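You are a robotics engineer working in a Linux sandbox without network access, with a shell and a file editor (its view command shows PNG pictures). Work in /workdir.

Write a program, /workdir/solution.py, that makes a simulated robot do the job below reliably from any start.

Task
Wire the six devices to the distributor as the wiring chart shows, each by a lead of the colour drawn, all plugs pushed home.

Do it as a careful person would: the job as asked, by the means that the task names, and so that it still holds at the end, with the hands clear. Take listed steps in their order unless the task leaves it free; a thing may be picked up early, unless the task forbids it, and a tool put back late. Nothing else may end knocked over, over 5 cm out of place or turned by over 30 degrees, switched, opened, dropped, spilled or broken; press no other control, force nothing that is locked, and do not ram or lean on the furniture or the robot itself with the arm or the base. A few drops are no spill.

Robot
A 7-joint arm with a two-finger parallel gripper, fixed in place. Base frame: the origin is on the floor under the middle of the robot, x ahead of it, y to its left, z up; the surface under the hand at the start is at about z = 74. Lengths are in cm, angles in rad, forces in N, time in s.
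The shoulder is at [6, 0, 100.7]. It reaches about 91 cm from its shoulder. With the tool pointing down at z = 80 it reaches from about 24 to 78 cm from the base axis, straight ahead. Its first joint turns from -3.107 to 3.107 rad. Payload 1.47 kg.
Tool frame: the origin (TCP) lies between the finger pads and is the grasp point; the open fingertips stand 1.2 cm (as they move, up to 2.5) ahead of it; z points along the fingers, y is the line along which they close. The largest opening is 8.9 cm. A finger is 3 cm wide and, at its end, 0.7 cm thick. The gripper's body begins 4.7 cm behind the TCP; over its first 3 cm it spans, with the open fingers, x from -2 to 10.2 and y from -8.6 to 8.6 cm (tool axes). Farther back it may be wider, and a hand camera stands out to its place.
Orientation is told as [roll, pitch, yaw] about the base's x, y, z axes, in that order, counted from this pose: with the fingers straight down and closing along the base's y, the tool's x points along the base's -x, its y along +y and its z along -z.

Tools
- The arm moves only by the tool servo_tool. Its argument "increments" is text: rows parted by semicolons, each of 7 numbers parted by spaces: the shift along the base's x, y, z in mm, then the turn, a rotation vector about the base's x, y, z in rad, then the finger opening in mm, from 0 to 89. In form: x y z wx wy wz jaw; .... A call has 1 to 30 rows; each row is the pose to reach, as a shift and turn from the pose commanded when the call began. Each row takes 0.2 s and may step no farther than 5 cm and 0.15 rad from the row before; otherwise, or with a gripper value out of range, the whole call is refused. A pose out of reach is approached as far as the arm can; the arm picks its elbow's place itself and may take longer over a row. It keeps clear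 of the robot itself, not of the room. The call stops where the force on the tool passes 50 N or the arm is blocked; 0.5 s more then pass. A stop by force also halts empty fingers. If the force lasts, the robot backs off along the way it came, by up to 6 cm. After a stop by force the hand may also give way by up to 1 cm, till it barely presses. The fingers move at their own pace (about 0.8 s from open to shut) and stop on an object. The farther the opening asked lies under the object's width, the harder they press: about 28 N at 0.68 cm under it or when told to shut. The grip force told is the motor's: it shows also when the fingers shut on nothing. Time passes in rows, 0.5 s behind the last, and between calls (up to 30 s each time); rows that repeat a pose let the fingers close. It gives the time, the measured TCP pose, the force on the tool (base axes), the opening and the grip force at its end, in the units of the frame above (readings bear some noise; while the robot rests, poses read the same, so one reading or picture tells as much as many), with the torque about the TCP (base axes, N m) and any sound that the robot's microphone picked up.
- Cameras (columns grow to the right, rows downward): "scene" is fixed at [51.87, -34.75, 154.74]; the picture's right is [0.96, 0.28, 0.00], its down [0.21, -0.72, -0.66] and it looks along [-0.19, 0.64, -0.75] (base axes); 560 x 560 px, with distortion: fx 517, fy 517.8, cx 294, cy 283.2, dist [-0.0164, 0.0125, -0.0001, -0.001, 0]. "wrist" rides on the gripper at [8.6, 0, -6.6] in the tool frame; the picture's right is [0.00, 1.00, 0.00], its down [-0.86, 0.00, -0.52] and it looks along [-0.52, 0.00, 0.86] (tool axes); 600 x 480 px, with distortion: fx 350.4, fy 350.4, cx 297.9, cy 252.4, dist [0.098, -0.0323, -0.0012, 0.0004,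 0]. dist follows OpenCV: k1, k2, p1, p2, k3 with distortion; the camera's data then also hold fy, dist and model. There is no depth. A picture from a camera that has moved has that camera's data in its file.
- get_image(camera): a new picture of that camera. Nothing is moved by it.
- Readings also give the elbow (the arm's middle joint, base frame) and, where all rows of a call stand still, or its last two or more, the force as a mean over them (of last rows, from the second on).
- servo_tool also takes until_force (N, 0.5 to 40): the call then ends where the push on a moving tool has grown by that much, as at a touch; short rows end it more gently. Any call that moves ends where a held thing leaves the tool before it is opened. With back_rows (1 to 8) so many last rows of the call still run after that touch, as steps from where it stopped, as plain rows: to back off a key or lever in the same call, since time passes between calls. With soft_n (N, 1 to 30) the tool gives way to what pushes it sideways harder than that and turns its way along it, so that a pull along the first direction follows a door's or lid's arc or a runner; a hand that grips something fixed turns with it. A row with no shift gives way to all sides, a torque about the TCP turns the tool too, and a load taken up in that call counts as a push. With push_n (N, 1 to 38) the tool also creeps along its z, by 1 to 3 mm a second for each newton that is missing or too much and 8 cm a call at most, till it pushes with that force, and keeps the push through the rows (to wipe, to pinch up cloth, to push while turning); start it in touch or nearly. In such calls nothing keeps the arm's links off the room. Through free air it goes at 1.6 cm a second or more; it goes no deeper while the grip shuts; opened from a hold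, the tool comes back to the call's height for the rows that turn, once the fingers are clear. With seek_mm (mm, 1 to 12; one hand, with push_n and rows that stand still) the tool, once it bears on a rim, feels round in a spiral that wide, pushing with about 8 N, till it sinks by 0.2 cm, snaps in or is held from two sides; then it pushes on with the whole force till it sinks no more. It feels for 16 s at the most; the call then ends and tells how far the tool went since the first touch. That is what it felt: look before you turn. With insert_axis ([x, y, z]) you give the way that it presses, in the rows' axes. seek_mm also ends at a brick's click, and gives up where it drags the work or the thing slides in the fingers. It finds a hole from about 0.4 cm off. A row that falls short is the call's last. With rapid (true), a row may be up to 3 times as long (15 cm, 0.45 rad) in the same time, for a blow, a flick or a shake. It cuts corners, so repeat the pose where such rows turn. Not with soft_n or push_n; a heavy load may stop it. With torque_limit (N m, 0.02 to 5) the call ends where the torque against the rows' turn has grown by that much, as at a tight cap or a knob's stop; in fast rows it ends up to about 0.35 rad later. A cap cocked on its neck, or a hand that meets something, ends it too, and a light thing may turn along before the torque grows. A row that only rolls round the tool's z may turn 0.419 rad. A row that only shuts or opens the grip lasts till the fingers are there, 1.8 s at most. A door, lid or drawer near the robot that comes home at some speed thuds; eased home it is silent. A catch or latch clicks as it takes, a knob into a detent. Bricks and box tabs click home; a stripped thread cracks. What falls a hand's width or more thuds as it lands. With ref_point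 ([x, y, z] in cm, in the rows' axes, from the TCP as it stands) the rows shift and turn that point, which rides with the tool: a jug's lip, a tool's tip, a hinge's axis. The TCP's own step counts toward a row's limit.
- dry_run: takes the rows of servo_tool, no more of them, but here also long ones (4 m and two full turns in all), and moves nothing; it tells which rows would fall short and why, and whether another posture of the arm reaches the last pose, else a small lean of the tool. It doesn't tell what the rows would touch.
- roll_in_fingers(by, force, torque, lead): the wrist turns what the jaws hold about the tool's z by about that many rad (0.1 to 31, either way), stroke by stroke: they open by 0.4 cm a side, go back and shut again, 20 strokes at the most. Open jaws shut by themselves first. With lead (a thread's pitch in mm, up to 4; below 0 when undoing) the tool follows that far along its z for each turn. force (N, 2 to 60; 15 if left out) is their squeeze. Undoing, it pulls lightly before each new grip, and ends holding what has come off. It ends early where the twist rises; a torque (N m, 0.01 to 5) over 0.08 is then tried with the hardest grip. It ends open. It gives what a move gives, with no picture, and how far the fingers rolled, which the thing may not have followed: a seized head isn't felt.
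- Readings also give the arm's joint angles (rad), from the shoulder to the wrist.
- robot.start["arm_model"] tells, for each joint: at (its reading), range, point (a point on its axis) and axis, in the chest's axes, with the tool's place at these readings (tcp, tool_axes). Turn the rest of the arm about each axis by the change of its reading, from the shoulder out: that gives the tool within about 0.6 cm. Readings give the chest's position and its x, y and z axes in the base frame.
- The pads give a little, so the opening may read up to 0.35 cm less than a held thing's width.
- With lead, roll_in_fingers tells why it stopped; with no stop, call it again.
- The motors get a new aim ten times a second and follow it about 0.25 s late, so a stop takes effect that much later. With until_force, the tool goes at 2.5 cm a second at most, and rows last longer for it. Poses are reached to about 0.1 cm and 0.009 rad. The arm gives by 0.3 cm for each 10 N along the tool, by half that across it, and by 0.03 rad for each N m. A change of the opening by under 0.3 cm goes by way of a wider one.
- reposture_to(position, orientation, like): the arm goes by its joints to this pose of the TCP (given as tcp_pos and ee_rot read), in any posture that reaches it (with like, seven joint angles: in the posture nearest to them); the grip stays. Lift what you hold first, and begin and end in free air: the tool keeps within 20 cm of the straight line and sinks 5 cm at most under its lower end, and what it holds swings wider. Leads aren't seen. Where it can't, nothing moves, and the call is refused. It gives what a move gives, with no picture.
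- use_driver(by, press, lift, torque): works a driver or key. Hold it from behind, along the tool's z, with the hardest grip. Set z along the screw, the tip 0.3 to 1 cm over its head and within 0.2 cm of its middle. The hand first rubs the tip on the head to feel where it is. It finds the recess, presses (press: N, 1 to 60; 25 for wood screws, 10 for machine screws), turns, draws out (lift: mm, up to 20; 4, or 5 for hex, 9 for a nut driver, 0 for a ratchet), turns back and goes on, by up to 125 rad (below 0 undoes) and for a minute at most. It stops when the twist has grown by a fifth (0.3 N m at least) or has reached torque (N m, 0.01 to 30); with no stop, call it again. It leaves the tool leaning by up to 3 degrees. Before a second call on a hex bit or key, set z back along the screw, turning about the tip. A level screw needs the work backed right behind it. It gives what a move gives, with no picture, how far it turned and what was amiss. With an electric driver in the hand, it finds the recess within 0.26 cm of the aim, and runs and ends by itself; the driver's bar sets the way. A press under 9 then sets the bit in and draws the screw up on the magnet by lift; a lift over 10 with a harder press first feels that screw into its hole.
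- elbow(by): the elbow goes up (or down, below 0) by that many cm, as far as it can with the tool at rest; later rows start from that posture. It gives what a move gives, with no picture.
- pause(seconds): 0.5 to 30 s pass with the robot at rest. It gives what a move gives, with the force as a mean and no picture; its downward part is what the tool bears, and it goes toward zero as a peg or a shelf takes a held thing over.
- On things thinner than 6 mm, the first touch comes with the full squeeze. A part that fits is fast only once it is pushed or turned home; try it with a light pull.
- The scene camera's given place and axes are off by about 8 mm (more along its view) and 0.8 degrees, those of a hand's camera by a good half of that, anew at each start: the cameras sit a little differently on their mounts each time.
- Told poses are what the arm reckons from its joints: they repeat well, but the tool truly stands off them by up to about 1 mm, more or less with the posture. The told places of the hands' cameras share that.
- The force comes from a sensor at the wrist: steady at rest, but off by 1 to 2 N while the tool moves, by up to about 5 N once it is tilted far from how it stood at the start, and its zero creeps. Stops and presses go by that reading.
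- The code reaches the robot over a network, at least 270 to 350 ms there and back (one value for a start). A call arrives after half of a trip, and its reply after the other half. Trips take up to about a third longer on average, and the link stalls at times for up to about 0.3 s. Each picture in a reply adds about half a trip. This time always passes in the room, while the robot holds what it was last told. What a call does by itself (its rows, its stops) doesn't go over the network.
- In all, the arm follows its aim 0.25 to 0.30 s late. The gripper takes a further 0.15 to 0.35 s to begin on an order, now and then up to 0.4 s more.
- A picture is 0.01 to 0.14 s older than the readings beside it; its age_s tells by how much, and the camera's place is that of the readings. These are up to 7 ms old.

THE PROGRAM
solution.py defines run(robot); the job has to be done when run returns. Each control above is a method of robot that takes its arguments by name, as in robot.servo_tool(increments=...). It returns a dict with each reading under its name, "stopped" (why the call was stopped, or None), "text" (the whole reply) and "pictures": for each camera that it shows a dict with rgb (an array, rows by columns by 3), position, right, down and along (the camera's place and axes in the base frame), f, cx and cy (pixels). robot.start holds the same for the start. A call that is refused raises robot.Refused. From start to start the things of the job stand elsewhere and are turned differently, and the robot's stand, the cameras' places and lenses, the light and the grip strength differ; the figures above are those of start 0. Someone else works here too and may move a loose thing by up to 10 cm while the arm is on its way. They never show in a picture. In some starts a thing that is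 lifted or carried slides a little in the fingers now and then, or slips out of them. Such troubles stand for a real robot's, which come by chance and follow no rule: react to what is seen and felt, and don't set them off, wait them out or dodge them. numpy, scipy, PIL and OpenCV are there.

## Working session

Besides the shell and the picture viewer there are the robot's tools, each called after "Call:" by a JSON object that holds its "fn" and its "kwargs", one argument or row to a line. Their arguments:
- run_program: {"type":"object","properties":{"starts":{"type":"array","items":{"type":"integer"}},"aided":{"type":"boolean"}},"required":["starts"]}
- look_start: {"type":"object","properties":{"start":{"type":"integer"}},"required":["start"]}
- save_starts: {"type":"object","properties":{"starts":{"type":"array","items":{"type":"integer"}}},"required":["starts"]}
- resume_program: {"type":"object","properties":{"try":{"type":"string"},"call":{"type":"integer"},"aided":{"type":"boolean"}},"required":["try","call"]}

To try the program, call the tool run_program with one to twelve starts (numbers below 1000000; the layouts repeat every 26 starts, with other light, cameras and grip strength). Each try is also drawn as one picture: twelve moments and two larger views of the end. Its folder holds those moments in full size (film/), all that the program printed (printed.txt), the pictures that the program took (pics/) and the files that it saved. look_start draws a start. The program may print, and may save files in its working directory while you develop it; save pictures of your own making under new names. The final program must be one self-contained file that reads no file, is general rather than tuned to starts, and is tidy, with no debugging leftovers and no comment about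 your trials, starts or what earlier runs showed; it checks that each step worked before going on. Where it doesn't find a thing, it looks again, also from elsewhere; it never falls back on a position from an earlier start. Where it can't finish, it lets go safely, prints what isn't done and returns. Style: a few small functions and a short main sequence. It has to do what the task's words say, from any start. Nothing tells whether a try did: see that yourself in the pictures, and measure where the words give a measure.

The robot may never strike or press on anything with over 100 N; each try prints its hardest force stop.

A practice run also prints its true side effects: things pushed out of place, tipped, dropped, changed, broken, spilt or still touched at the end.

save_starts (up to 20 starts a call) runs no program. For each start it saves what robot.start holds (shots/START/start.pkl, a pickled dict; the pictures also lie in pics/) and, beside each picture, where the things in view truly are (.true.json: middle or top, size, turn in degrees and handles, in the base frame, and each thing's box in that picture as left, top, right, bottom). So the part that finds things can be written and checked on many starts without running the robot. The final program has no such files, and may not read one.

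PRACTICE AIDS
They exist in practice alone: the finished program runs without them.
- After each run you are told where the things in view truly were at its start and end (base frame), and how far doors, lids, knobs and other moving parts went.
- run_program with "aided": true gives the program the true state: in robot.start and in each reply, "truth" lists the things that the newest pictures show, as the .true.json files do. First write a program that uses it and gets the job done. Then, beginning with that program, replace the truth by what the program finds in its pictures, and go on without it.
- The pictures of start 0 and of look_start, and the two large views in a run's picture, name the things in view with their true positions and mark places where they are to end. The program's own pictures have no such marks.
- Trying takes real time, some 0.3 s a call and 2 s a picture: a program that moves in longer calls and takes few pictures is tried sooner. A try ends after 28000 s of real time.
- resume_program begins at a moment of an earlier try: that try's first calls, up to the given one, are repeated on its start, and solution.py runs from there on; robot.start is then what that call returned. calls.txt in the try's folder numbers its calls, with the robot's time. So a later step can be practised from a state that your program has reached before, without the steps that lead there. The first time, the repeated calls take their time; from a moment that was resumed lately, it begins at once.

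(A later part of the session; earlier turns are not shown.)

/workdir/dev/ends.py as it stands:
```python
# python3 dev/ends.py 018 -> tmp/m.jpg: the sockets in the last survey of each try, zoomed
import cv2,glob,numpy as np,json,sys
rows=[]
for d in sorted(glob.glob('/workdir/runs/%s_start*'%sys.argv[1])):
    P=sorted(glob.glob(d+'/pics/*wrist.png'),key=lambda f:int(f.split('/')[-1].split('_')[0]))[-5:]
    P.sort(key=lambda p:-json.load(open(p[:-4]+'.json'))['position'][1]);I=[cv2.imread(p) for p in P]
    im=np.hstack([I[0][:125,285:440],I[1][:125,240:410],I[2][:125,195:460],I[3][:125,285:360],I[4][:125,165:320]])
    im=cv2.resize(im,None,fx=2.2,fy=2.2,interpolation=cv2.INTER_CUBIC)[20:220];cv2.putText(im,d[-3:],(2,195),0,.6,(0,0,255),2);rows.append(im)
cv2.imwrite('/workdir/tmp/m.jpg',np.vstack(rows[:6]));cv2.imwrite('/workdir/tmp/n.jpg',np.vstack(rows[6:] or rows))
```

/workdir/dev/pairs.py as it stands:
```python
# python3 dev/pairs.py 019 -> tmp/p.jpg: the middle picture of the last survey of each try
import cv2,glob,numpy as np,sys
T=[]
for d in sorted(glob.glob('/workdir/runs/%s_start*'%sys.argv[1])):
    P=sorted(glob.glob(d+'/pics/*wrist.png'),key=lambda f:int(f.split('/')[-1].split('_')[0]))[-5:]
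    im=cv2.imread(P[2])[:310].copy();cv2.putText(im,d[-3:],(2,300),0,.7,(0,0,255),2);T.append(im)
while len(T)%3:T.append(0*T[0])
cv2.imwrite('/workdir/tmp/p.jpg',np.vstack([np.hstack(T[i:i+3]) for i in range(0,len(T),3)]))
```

View /workdir/tmp/p.jpg

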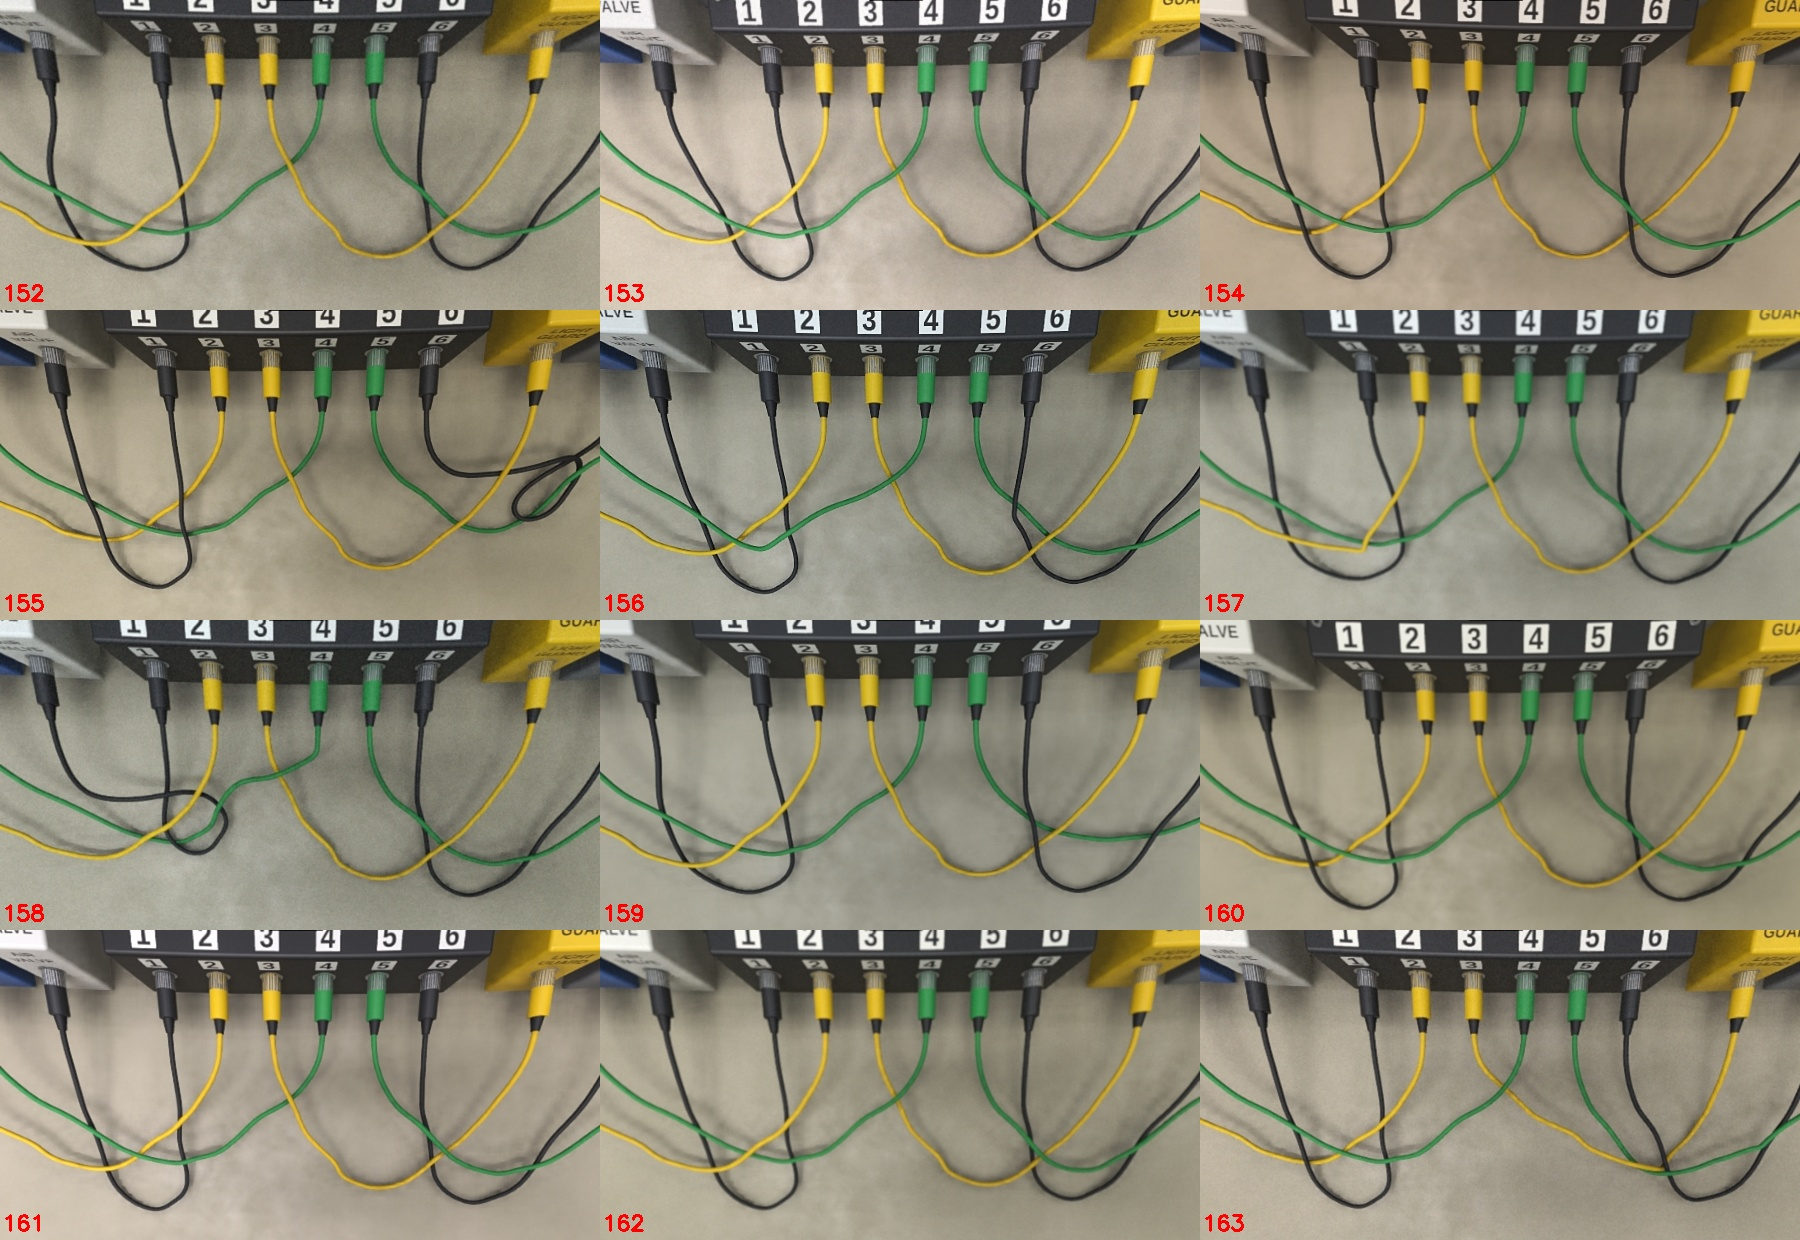

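View /workdir/tmp/chart.png

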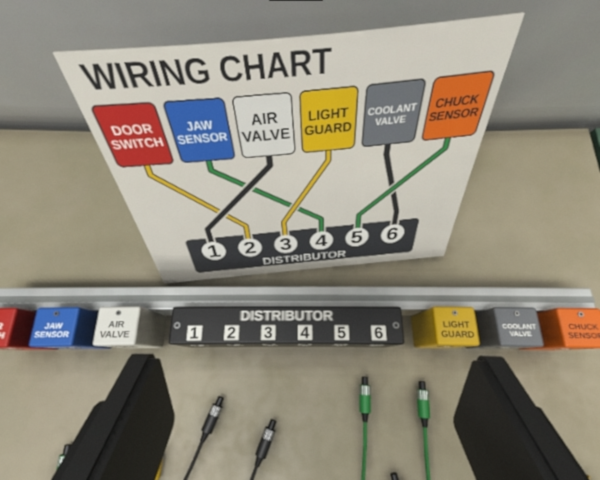

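Call:
{"fn": "run_program", "kwargs": {
  "starts": [164,165,166,167,168,169,170,171,172,173,174,175]
}}

```text
start 164: the program ran to its end; ended at 1970 s after 890 calls; force stops 0; side effects: none; picture: runs/020_start164/film.png
truly, at the start (base frame, cm): yellow lead middle [14.5, 41.5, 74.3]; yellow plug middle [23.1, 51.2, 74.7], turned -59.0 degrees; yellow plug middle [27.1, 44.7, 74.7], turned -59.0 degrees; green lead middle [5.7, 49.0, 74.3]; green plug middle [11.0, 60.7, 74.7], turned -42.0 degrees; green plug middle [16.7, 55.7, 74.7], turned -42.0 degrees; black lead middle [35.1, 7.6, 74.2]; black plug middle [37.7, 20.3, 74.8], turned -30.0 degrees; black plug middle [44.5, 16.5, 74.7], turned -30.0 degrees; yellow lead middle [51.7, 2.9, 74.3]; yellow plug middle [61.3, 11.6, 74.7], turned -65.0 degrees; yellow plug middle [64.5, 4.7, 74.7], turned -65.0 degrees; black lead middle [28.6, 25.3, 74.3]; black plug middle [30.2, 38.1, 74.7], turned -24.0 degrees; black plug middle [37.1, 35.0, 74.7], turned -24.0 degrees; green lead middle [37.5, 19.4, 74.3]
truly, at the end (base frame, cm): yellow lead middle [26.1, 46.4, 77.4]; yellow plug middle [23.7, 63.2, 79.0], turned -45.0 degrees; yellow plug middle [43.0, 43.9, 79.0], turned -45.0 degrees; green lead middle [32.1, 41.2, 77.4]; green plug middle [28.6, 58.3, 79.1], turned -45.0 degrees; green plug middle [49.2, 37.7, 79.0], turned -45.0 degrees; black lead middle [53.0, 17.5, 76.5]; black plug middle [55.5, 31.4, 79.0], turned -45.0 degrees; black plug middle [66.8, 20.1, 79.0], turned -45.0 degrees; yellow lead middle [46.1, 25.1, 77.2]; yellow plug middle [46.1, 40.8, 79.0], turned -45.0 degrees; yellow plug middle [61.8, 25.1, 79.0], turned -45.0 degrees; black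 lead middle [28.4, 41.6, 76.5]; black plug middle [33.6, 53.3, 79.0], turned -45.0 degrees; black plug middle [39.9, 47.0, 79.0], turned -45.0 degrees; green lead middle [54.9, 17.7, 77.3]
Looking again: the plug slid in the fingers.

start 165: the program ran to its end; ended at 1626 s after 734 calls; force stops 0; side effects: none; picture: runs/020_start165/film.png
truly, at the start (base frame, cm): yellow lead middle [22.5, 34.9, 74.3]; yellow plug middle [32.9, 42.6, 74.7], turned -71.0 degrees; yellow plug middle [35.4, 35.4, 74.7], turned -71.0 degrees; green lead middle [9.3, 40.8, 74.3]; green plug middle [18.8, 49.5, 74.7], turned -65.0 degrees; green plug middle [22.0, 42.7, 74.7], turned -65.0 degrees; black lead middle [47.5, 2.6, 74.3]; black plug middle [55.9, 12.4, 74.7], turned -58.0 degrees; black plug middle [59.9, 5.9, 74.7], turned -58.0 degrees; yellow lead middle [60.5, 0.8, 74.3]; yellow plug middle [71.0, 8.9, 74.7], turned -74.0 degrees; yellow plug middle [73.1, 1.6, 74.7], turned -74.0 degrees; black lead middle [44.9, 17.8, 74.3]; black plug middle [50.8, 28.8, 74.7], turned -49.0 degrees; black plug middle [56.7, 23.9, 74.7], turned -46.0 degrees; green lead middle [35.9, 17.4, 74.5]
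truly, at the end (base frame, cm): yellow lead middle [33.5, 39.5, 76.6]; yellow plug middle [30.7, 56.2, 79.0], turned -45.0 degrees; yellow plug middle [50.1, 36.8, 79.0], turned -45.0 degrees; green lead middle [39.1, 34.1, 77.4]; green plug middle [35.7, 51.2, 78.9], turned -45.0 degrees; green plug middle [56.3, 30.6, 79.0], turned -45.0 degrees; black lead middle [59.9, 10.6, 76.5]; black plug middle [62.5, 24.3, 79.0], turned -45.0 degrees; black plug middle [73.8, 13.0, 79.0], turned -45.0 degrees; yellow lead middle [53.6, 17.7, 77.2]; yellow plug middle [53.2, 33.7, 79.0], turned -45.0 degrees; yellow plug middle [68.9, 18.0, 79.0], turned -45.0 degrees; black lead middle [35.2, 34.7, 76.6]; black plug middle [40.6, 46.3, 79.0], turned -45.0 degrees; black plug middle [47.0, 39.9, 79.0], turned -45.0 degrees; green lead middle [61.9, 10.8, 77.3]

start 166: the program ran to its end; ended at 2307 s after 1030 calls; force stops 0; side effects: none; picture: runs/020_start166/film.png
truly, at the start (base frame, cm): yellow lead middle [40.8, 24.3, 74.4]; yellow plug middle [53.4, 25.9, 74.7], turned -100.0 degrees; yellow plug middle [52.1, 18.3, 74.7], turned -100.0 degrees; green lead middle [28.1, 23.8, 74.3]; green plug middle [36.6, 33.5, 74.7], turned -58.0 degrees; green plug middle [40.6, 27.1, 74.7], turned -58.0 degrees; black lead middle [33.3, -21.8, 74.3]; black plug middle [45.9, -19.3, 74.7], turned -96.0 degrees; black plug middle [45.1, -26.9, 74.7], turned -96.0 degrees; yellow lead middle [41.0, -37.6, 74.3]; yellow plug middle [53.8, -36.2, 74.7], turned -101.0 degrees; yellow plug middle [52.4, -43.7, 74.7], turned -101.0 degrees; black lead middle [34.9, 1.8, 74.3]; black plug middle [45.8, 8.8, 74.7], turned -75.0 degrees; black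 plug middle [47.8, 1.4, 74.7], turned -75.0 degrees; green lead middle [40.0, -8.6, 74.3]
truly, at the end (base frame, cm): yellow lead middle [46.3, 19.4, 77.3]; yellow plug middle [56.4, 33.0, 79.0], turned -90.0 degrees; yellow plug middle [56.4, 5.6, 79.0], turned -90.0 degrees; green lead middle [46.7, 11.4, 77.7]; green plug middle [56.4, 26.0, 79.0], turned -90.0 degrees; green plug middle [56.4, -3.2, 78.9], turned -90.0 degrees; black lead middle [44.8, -20.0, 76.4]; black plug middle [56.4, -12.0, 79.0], turned -90.0 degrees; black plug middle [56.4, -28.0, 79.0], turned -90.0 degrees; yellow lead middle [45.5, -9.9, 76.7]; yellow plug middle [56.4, 1.2, 79.0], turned -90.0 degrees; yellow plug middle [56.4, -21.0, 79.0], turned -90.0 degrees; black lead middle [44.4, 14.6, 76.5]; black plug middle [56.4, 10.0, 79.0], turned -90.0 degrees; green lead middle [46.6, -21.8, 77.3]; green plug middle [56.4, -7.6, 79.0], turned -91.0 degrees
Looking again: something lies in the fingers' way.

start 167: the program ran to its end; ended at 2128 s after 1005 calls; force stops 0; side effects: none; picture: runs/020_start167/film.png
truly, at the start (base frame, cm): yellow lead middle [10.5, 31.6, 74.2]; yellow plug middle [20.2, 40.1, 74.8], turned -65.0 degrees; yellow plug middle [23.4, 33.1, 74.7], turned -66.0 degrees; green lead middle [0.9, 51.9, 74.3]; green plug middle [8.2, 62.5, 74.7], turned -52.0 degrees; green plug middle [12.9, 56.5, 74.7], turned -52.0 degrees; black lead middle [36.2, 13.3, 74.3]; black plug middle [45.5, 22.3, 74.7], turned -63.0 degrees; black plug middle [48.9, 15.5, 74.7], turned -63.0 degrees; yellow lead middle [53.3, 6.1, 74.3]; yellow plug middle [58.9, 17.7, 74.7], turned -43.0 degrees; yellow plug middle [64.5, 12.6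, 74.7], turned -43.0 degrees; black lead middle [19.1, 40.8, 74.3]; black plug middle [26.9, 51.2, 74.7], turned -54.0 degrees; black plug middle [31.3, 45.0, 74.7], turned -54.0 degrees; green lead middle [31.4, 30.5, 74.3]
truly, at the end (base frame, cm): yellow lead middle [22.7, 50.0, 77.1]; yellow plug middle [20.1, 66.8, 79.0], turned -44.0 degrees; yellow plug middle [39.5, 47.4, 79.0], turned -45.0 degrees; green lead middle [28.7, 44.7, 77.0]; green plug middle [25.0, 61.8, 79.0], turned -44.0 degrees; green plug middle [45.7, 41.2, 79.0], turned -45.0 degrees; black lead middle [49.3, 21.1, 76.5]; black plug middle [51.9, 35.0, 79.0], turned -45.0 degrees; black plug middle [63.2, 23.7, 79.0], turned -45.0 degrees; yellow lead middle [42.7, 28.6, 76.9]; yellow plug middle [42.6, 44.3, 79.0], turned -45.0 degrees; yellow plug middle [58.3, 28.6, 79.0], turned -45.0 degrees; black lead middle [26.4, 44.5, 76.6]; black plug middle [29.9, 56.9, 78.9], turned -47.0 degrees; black plug middle [36.4, 50.5, 79.0], turned -45.0 degrees; green lead middle [51.3, 21.2, 77.4]

start 168: the program ran to its end; ended at 2179 s after 972 calls; force stops 0; side effects: none; picture: runs/020_start168/film.png
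truly, at the start (base frame, cm): yellow lead middle [25.9, 23.9, 74.2]; yellow plug middle [29.3, 36.3, 74.7], turned -32.0 degrees; yellow plug middle [35.6, 32.3, 74.7], turned -32.0 degrees; green lead middle [17.0, 45.3, 74.3]; green plug middle [27.5, 52.7, 74.7], turned -72.0 degrees; green plug middle [29.9, 45.5, 74.7], turned -72.0 degrees; black lead middle [44.5, 8.2, 74.3]; black plug middle [46.4, 21.1, 74.8], turned -24.0 degrees; black plug middle [53.1, 17.7, 74.7], turned -26.0 degrees; yellow lead middle [63.6, 8.5, 74.3]; yellow plug middle [74.3, 15.7, 74.7], turned -73.0 degrees; yellow plug middle [76.5, 8.5, 74.7], turned -73.0 degrees; black lead middle [45.8, 23.6, 74.4]; black plug middle [49.4, 35.1, 74.7], turned -40.0 degrees; black plug middle [57.0, 31.8, 74.7], turned -38.0 degrees; green lead middle [45.7, 20.7, 74.3]
truly, at the end (base frame, cm): yellow lead middle [33.5, 46.5, 76.6]; yellow plug middle [30.7, 63.2, 79.0], turned -45.0 degrees; yellow plug middle [50.1, 43.9, 79.0], turned -45.0 degrees; green lead middle [39.4, 41.2, 77.1]; green plug middle [35.7, 58.3, 79.0], turned -45.0 degrees; green plug middle [56.3, 37.7, 79.0], turned -45.0 degrees; black lead middle [59.8, 17.7, 76.4]; black plug middle [62.5, 31.4, 79.0], turned -44.0 degrees; black plug middle [73.8, 20.1, 78.9], turned -45.0 degrees; yellow lead middle [54.2, 24.3, 77.2]; yellow plug middle [53.2, 40.8, 79.0], turned -45.0 degrees; yellow plug middle [68.9, 25.1, 79.0], turned -45.0 degrees; black lead middle [36.0, 41.1, 76.6]; black plug middle [40.6, 53.3, 79.0], turned -45.0 degrees; black plug middle [47.0, 47.0, 79.0], turned -45.0 degrees; green lead middle [61.8, 17.9, 77.2]
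Looking again: the lead was held up on the way.

start 169: the program ran to its end; ended at 1771 s after 815 calls; force stops 0; side effects: none; picture: runs/020_start169/film.png
truly, at the start (base frame, cm): yellow lead middle [34.2, 24.3, 74.3]; yellow plug middle [45.7, 30.3, 74.7], turned -80.0 degrees; yellow plug middle [47.1, 22.8, 74.7], turned -80.0 degrees; green lead middle [24.1, 30.5, 74.1]; green plug middle [36.7, 32.9, 74.7], turned -96.0 degrees; green plug middle [36.1, 25.2, 74.8], turned -100.0 degrees; black lead middle [30.1, -15.7, 74.3]; black plug middle [42.5, -12.1, 74.7], turned -91.0 degrees; black plug middle [42.4, -19.7, 74.7], turned -91.0 degrees; yellow lead middle [31.4, -30.3, 74.3]; yellow plug middle [44.1, -27.8, 74.7], turned -96.0 degrees; yellow plug middle [43.3, -35.4, 74.7], turned -96.0 degrees; black lead middle [40.3, 5.2, 74.3]; black plug middle [50.3, 13.5, 74.7], turned -67.0 degrees; black plug middle [53.2, 6.4, 74.7], turned -68.0 degrees; green lead middle [33.5, -0.2, 74.5]
truly, at the end (base frame, cm): yellow lead middle [46.5, 23.6, 77.5]; green lead middle [46.7, 16.4, 77.6]; black lead middle [44.8, -15.1, 76.4]; black plug middle [56.5, -7.0, 79.0], turned -90.0 degrees; black plug middle [56.4, -23.0, 78.9], turned -90.0 degrees; yellow lead middle [45.5, -4.9, 76.8]; yellow plug middle [56.5, -16.0, 79.0], turned -90.0 degrees; black lead middle [44.4, 19.7, 76.6]; green lead middle [46.4, -16.3, 77.2]; green plug middle [56.5, -30.0, 79.0], turned -90.0 degrees

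start 170: the program ran to its end; ended at 1544 s after 709 calls; force stops 0; side effects: none; picture: runs/020_start170/film.png
truly, at the start (base frame, cm): yellow lead middle [22.9, 38.1, 74.3]; yellow plug middle [25.1, 50.8, 74.7], turned -25.0 degrees; yellow plug middle [31.8, 47.4, 74.7], turned -32.0 degrees; green lead middle [2.3, 38.8, 74.1]; green plug middle [8.0, 50.4, 74.7], turned -44.0 degrees; green plug middle [13.6, 45.2, 74.7], turned -44.0 degrees; black lead middle [48.9, 15.8, 74.3]; black plug middle [55.2, 27.0, 74.7], turned -47.0 degrees; black plug middle [60.4, 21.5, 74.7], turned -47.0 degrees; yellow lead middle [60.4, -8.8, 74.3]; yellow plug middle [59.2, 4.1, 74.7], turned -12.0 degrees; yellow plug middle [66.7, 2.5, 74.7], turned -12.0 degrees; black lead middle [25.1, 24.3, 74.3]; black plug middle [31.8, 34.5, 74.7], turned -49.0 degrees; black plug middle [36.2, 31.3, 74.7], turned -45.0 degrees; green lead middle [36.5, 17.7, 74.3]
truly, at the end (base frame, cm): yellow lead middle [26.3, 46.6, 76.6]; yellow plug middle [23.7, 63.2, 79.0], turned -45.0 degrees; yellow plug middle [43.0, 43.9, 79.0], turned -45.0 degrees; green lead middle [32.0, 41.2, 77.5]; green plug middle [28.6, 58.3, 79.0], turned -45.0 degrees; green plug middle [49.2, 37.7, 79.0], turned -45.0 degrees; black lead middle [52.8, 17.7, 76.5]; black plug middle [55.5, 31.4, 79.0], turned -45.0 degrees; black plug middle [66.8, 20.1, 79.0], turned -45.0 degrees; yellow lead middle [46.2, 25.0, 77.2]; yellow plug middle [46.1, 40.8, 79.0], turned -45.0 degrees; yellow plug middle [61.8, 25.1, 79.0], turned -45.0 degrees; black lead middle [28.2, 41.8, 76.6]; black plug middle [33.6, 53.3, 79.0], turned -45.0 degrees; black plug middle [39.9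, 47.0, 79.0], turned -45.0 degrees; green lead middle [54.9, 17.7, 77.2]

start 171: the program ran to its end; ended at 1964 s after 859 calls; force stops 0; side effects: none; picture: runs/020_start171/film.png
truly, at the start (base frame, cm): yellow lead middle [15.5, 43.0, 74.3]; yellow plug middle [25.6, 50.4, 74.7], turned -70.0 degrees; yellow plug middle [28.2, 44.6, 74.7], turned -65.0 degrees; green lead middle [21.4, 48.4, 74.4]; green plug middle [26.6, 60.3, 74.7], turned -38.0 degrees; green plug middle [32.3, 55.3, 74.7], turned -40.0 degrees; black lead middle [51.7, 19.4, 74.3]; black plug middle [60.8, 28.6, 74.7], turned -65.0 degrees; black plug middle [64.3, 21.8, 74.7], turned -62.0 degrees; yellow lead middle [71.9, 3.9, 74.3]; yellow plug middle [73.1, 16.8, 74.7], turned -23.0 degrees; yellow plug middle [80.1, 13.8, 74.7], turned -23.0 degrees; black lead middle [32.7, 24.3, 74.4]; black plug middle [41.0, 34.3, 74.7], turned -57.0 degrees; black plug middle [45.1, 27.7, 74.8], turned -57.0 degrees; green lead middle [44.5, 25.4, 74.3]
truly, at the end (base frame, cm): yellow lead middle [30.0, 50.0, 76.5]; yellow plug middle [27.2, 66.7, 79.0], turned -44.0 degrees; green lead middle [35.6, 44.6, 77.4]; green plug middle [32.1, 61.8, 79.0], turned -45.0 degrees; green plug middle [52.8, 41.2, 79.0], turned -46.0 degrees; black lead middle [56.4, 21.1, 76.6]; black plug middle [59.0, 34.9, 79.0], turned -44.0 degrees; black plug middle [70.3, 23.7, 79.0], turned -45.0 degrees; yellow lead middle [49.7, 28.6, 77.1]; yellow plug middle [65.4, 28.6, 79.0], turned -45.0 degrees; black lead middle [31.9, 45.1, 76.6]; black plug middle [37.1, 56.9, 79.0], turned -45.0 degrees; black plug middle [43.5, 50.5, 79.0], turned -45.0 degrees; green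 lead middle [58.6, 21.4, 76.6]; green plug middle [55.9, 38.1, 79.0], turned -45.0 degrees; rusty stepped blank middle [-8.8, 76.5, 76.9], turned 45.0 degrees
Looking again: something lies in the fingers' way.

start 172: the program ran to its end; ended at 2094 s after 969 calls; force stops 0; side effects: none; picture: runs/020_start172/film.png
truly, at the start (base frame, cm): yellow lead middle [12.3, 42.7, 74.3]; yellow plug middle [22.3, 50.8, 74.7], turned -68.0 degrees; yellow plug middle [25.2, 43.8, 74.7], turned -68.0 degrees; green lead middle [7.1, 51.0, 74.3]; green plug middle [13.7, 62.1, 74.7], turned -48.0 degrees; green plug middle [18.8, 56.5, 74.7], turned -48.0 degrees; black lead middle [44.4, 2.5, 74.3]; black plug middle [43.8, 15.4, 74.7], turned -14.0 degrees; black plug middle [51.1, 13.5, 74.7], turned -16.0 degrees; yellow lead middle [51.2, 6.1, 74.5]; yellow plug middle [62.0, 13.2, 74.7], turned -73.0 degrees; yellow plug middle [64.1, 5.9, 74.7], turned -74.0 degrees; black lead middle [27.9, 33.2, 74.3]; black plug middle [37.7, 41.7, 74.7], turned -66.0 degrees; black plug middle [40.7, 34.8, 74.7], turned -66.0 degrees; green lead middle [39.5, 24.2, 74.3]
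truly, at the end (base frame, cm): yellow lead middle [26.1, 46.5, 77.5]; yellow plug middle [23.7, 63.2, 79.0], turned -45.0 degrees; yellow plug middle [43.0, 43.9, 79.0], turned -45.0 degrees; green lead middle [32.1, 41.2, 77.3]; green plug middle [28.6, 58.3, 79.0], turned -45.0 degrees; green plug middle [49.2, 37.7, 79.0], turned -45.0 degrees; black lead middle [52.8, 17.6, 76.7]; black plug middle [55.5, 31.4, 79.0], turned -45.0 degrees; black plug middle [66.8, 20.1, 79.0], turned -45.0 degrees; yellow lead middle [46.1, 25.3, 76.7]; yellow plug middle [46.1, 40.8, 79.0], turned -45.0 degrees; yellow plug middle [61.8, 25.1, 79.0], turned -45.0 degrees; black lead middle [28.5, 41.5, 76.4]; black plug middle [33.6, 53.4, 79.0], turned -45.0 degrees; black plug middle [39.9, 47.0, 79.0], turned -45.0 degrees; green lead middle [55.0, 17.9, 76.6]
Looking again: the plug slipped from the fingers.
Looking again: the plug slipped from the fingers.
Looking again: the fingers did not get a clean hold.

start 173: the program ran to its end; ended at 2175 s after 982 calls; force stops 0; side effects: none; picture: runs/020_start173/film.png
truly, at the start (base frame, cm): yellow lead middle [15.5, 48.2, 74.3]; yellow plug middle [26.0, 55.6, 74.7], turned -72.0 degrees; yellow plug middle [28.4, 48.4, 74.7], turned -72.0 degrees; green lead middle [4.2, 63.0, 74.3]; green plug middle [13.7, 71.8, 74.7], turned -64.0 degrees; green plug middle [17.0, 65.0, 74.7], turned -64.0 degrees; black lead middle [44.7, 17.0, 74.5]; black plug middle [50.1, 29.1, 74.7], turned -42.0 degrees; black plug middle [55.3, 23.7, 74.7], turned -38.0 degrees; yellow lead middle [51.7, 11.8, 74.5]; yellow plug middle [60.9, 20.8, 74.7], turned -61.0 degrees; yellow plug middle [64.4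, 14.1, 74.7], turned -63.0 degrees; black lead middle [29.7, 38.9, 74.3]; black plug middle [38.2, 48.6, 74.7], turned -58.0 degrees; black plug middle [42.2, 42.2, 74.7], turned -58.0 degrees; green lead middle [39.5, 28.1, 74.3]
truly, at the end (base frame, cm): yellow lead middle [26.0, 53.6, 77.5]; yellow plug middle [23.7, 70.3, 79.0], turned -45.0 degrees; green lead middle [32.1, 48.1, 77.8]; green plug middle [28.6, 65.3, 78.9], turned -46.0 degrees; black lead middle [52.8, 24.7, 76.5]; black plug middle [66.8, 27.2, 79.0], turned -45.0 degrees; yellow lead middle [47.0, 32.0, 78.1]; black lead middle [28.3, 48.7, 76.6]; black plug middle [33.6, 60.4, 79.0], turned -45.0 degrees; black plug middle [39.9, 54.1, 79.0], turned -45.0 degrees; green lead middle [54.8, 24.9, 77.3]; green plug middle [71.7, 22.2, 79.0], turned -45.0 degrees; rusty stepped blank middle [-12.3, 80.0, 76.9], turned 45.0 degrees; flanged shaft middle [-8.9, 85.4, 76.6], turned 45.0 degrees; dark round blank middle [-4.4, 89.7, 76.8], turned 45.0 degrees; bright round blank middle [-17.5, 76.5, 76.7], turned 45.0 degrees

start 174: the program ran to its end; ended at 1800 s after 829 calls; force stops 0; side effects: none; picture: runs/020_start174/film.png
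truly, at the start (base frame, cm): yellow lead middle [28.2, 39.2, 74.4]; yellow plug middle [27.2, 52.1, 74.7], turned -12.0 degrees; yellow plug middle [34.6, 50.5, 74.7], turned -12.0 degrees; green lead middle [7.1, 56.5, 74.3]; green plug middle [16.6, 65.3, 74.7], turned -65.0 degrees; green plug middle [19.9, 58.4, 74.7], turned -65.0 degrees; black lead middle [48.6, 22.0, 74.3]; black plug middle [60.1, 28.0, 74.7], turned -80.0 degrees; black plug middle [61.4, 20.5, 74.7], turned -80.0 degrees; yellow lead middle [47.4, 1.0, 74.1]; yellow plug middle [50.9, 13.4, 74.7], turned -33.0 degrees; yellow plug middle [57.2, 9.3, 74.7], turned -33.0 degrees; black lead middle [30.3, 30.8, 74.5]; black plug middle [37.3, 41.8, 74.8], turned -53.0 degrees; black plug middle [43.2, 34.2, 74.8], turned -58.0 degrees; green lead middle [41.2, 31.0, 74.3]
truly, at the end (base frame, cm): yellow lead middle [29.7, 50.0, 77.3]; yellow plug middle [27.2, 66.8, 79.0], turned -45.0 degrees; yellow plug middle [46.6, 47.4, 79.0], turned -45.0 degrees; green lead middle [35.6, 44.7, 77.4]; green plug middle [32.1, 61.8, 79.0], turned -45.0 degrees; green plug middle [52.8, 41.2, 79.0], turned -45.0 degrees; black lead middle [56.5, 21.0, 76.5]; black plug middle [59.0, 35.0, 79.0], turned -45.0 degrees; black plug middle [70.3, 23.7, 79.0], turned -45.0 degrees; yellow lead middle [49.7, 28.6, 77.2]; yellow plug middle [49.7, 44.3, 79.0], turned -45.0 degrees; yellow plug middle [65.4, 28.6, 79.0], turned -45.0 degrees; black lead middle [31.7, 45.4, 76.5]; black plug middle [37.1, 56.9, 79.0], turned -45.0 degrees; black plug middle [43.4, 50.5, 79.0], turned -45.0 degrees; green lead middle [58.4, 21.2, 77.3]
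Looking again: something lies in the fingers' way.

start 175: the program ran to its end; ended at 2082 s after 943 calls; force stops 0; side effects: none; picture: runs/020_start175/film.png
truly, at the start (base frame, cm): yellow lead middle [14.7, 38.3, 74.3]; yellow plug middle [21.5, 49.2, 74.7], turned -49.0 degrees; yellow plug middle [26.5, 43.5, 74.7], turned -49.0 degrees; green lead middle [5.9, 55.3, 74.3]; green plug middle [11.6, 66.9, 74.7], turned -44.0 degrees; green plug middle [17.1, 61.6, 74.7], turned -44.0 degrees; black lead middle [41.7, 17.3, 74.3]; black plug middle [47.7, 28.3, 74.7], turned -43.0 degrees; black plug middle [52.6, 24.4, 74.7], turned -43.0 degrees; yellow lead middle [56.0, 10.8, 74.3]; yellow plug middle [60.7, 22.9, 74.7], turned -38.0 degrees; yellow plug middle [66.7, 18.1, 74.7], turned -38.0 degrees; black lead middle [25.7, 45.8, 74.4]; black plug middle [27.5, 59.0, 74.7], turned -31.0 degrees; black plug middle [34.0, 55.1, 74.7], turned -31.0 degrees; green lead middle [38.5, 28.8, 74.3]
truly, at the end (base frame, cm): yellow lead middle [22.7, 57.0, 77.3]; yellow plug middle [20.1, 73.8, 79.0], turned -45.0 degrees; yellow plug middle [39.5, 54.5, 79.0], turned -45.0 degrees; green lead middle [28.7, 51.7, 77.7]; green plug middle [25.1, 68.9, 79.0], turned -44.0 degrees; green plug middle [45.7, 48.3, 79.0], turned -45.0 degrees; black lead middle [49.4, 28.1, 76.5]; black plug middle [51.9, 42.0, 79.0], turned -45.0 degrees; black plug middle [63.3, 30.7, 79.0], turned -45.0 degrees; yellow lead middle [43.5, 35.0, 77.2]; yellow plug middle [42.6, 51.4, 79.0], turned -45.0 degrees; yellow plug middle [58.3, 35.6, 79.0], turned -45.0 degrees; black lead middle [25.7, 51.5, 76.5]; black plug middle [30.0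, 63.9, 79.0], turned -45.0 degrees; black plug middle [36.4, 57.6, 79.0], turned -45.0 degrees; green lead middle [51.3, 28.4, 77.3]
Looking again: the lead was held up on the way.
```

```bash
cd /workdir; python3 dev/ends.py 020; python3 dev/pairs.py 020; md5sum solution.py runs/020_start172/solution.py; head -5 runs/020_start172/calls.txt | cut -c1-250; grep -il "thud" runs/019_*/calls.txt runs/020_*/calls.txt; grep -c "snap" runs/020_start172/calls.txt
```

```text
32d3e550a74b7fccc144ff35e9511e6a  solution.py
32d3e550a74b7fccc144ff35e9511e6a  runs/020_start172/solution.py
1 0.2 s get_image
2 4.6 s servo_tool
3 5.7 s servo_tool
4 6.1 s get_image
5 10.3 s servo_tool
0
```

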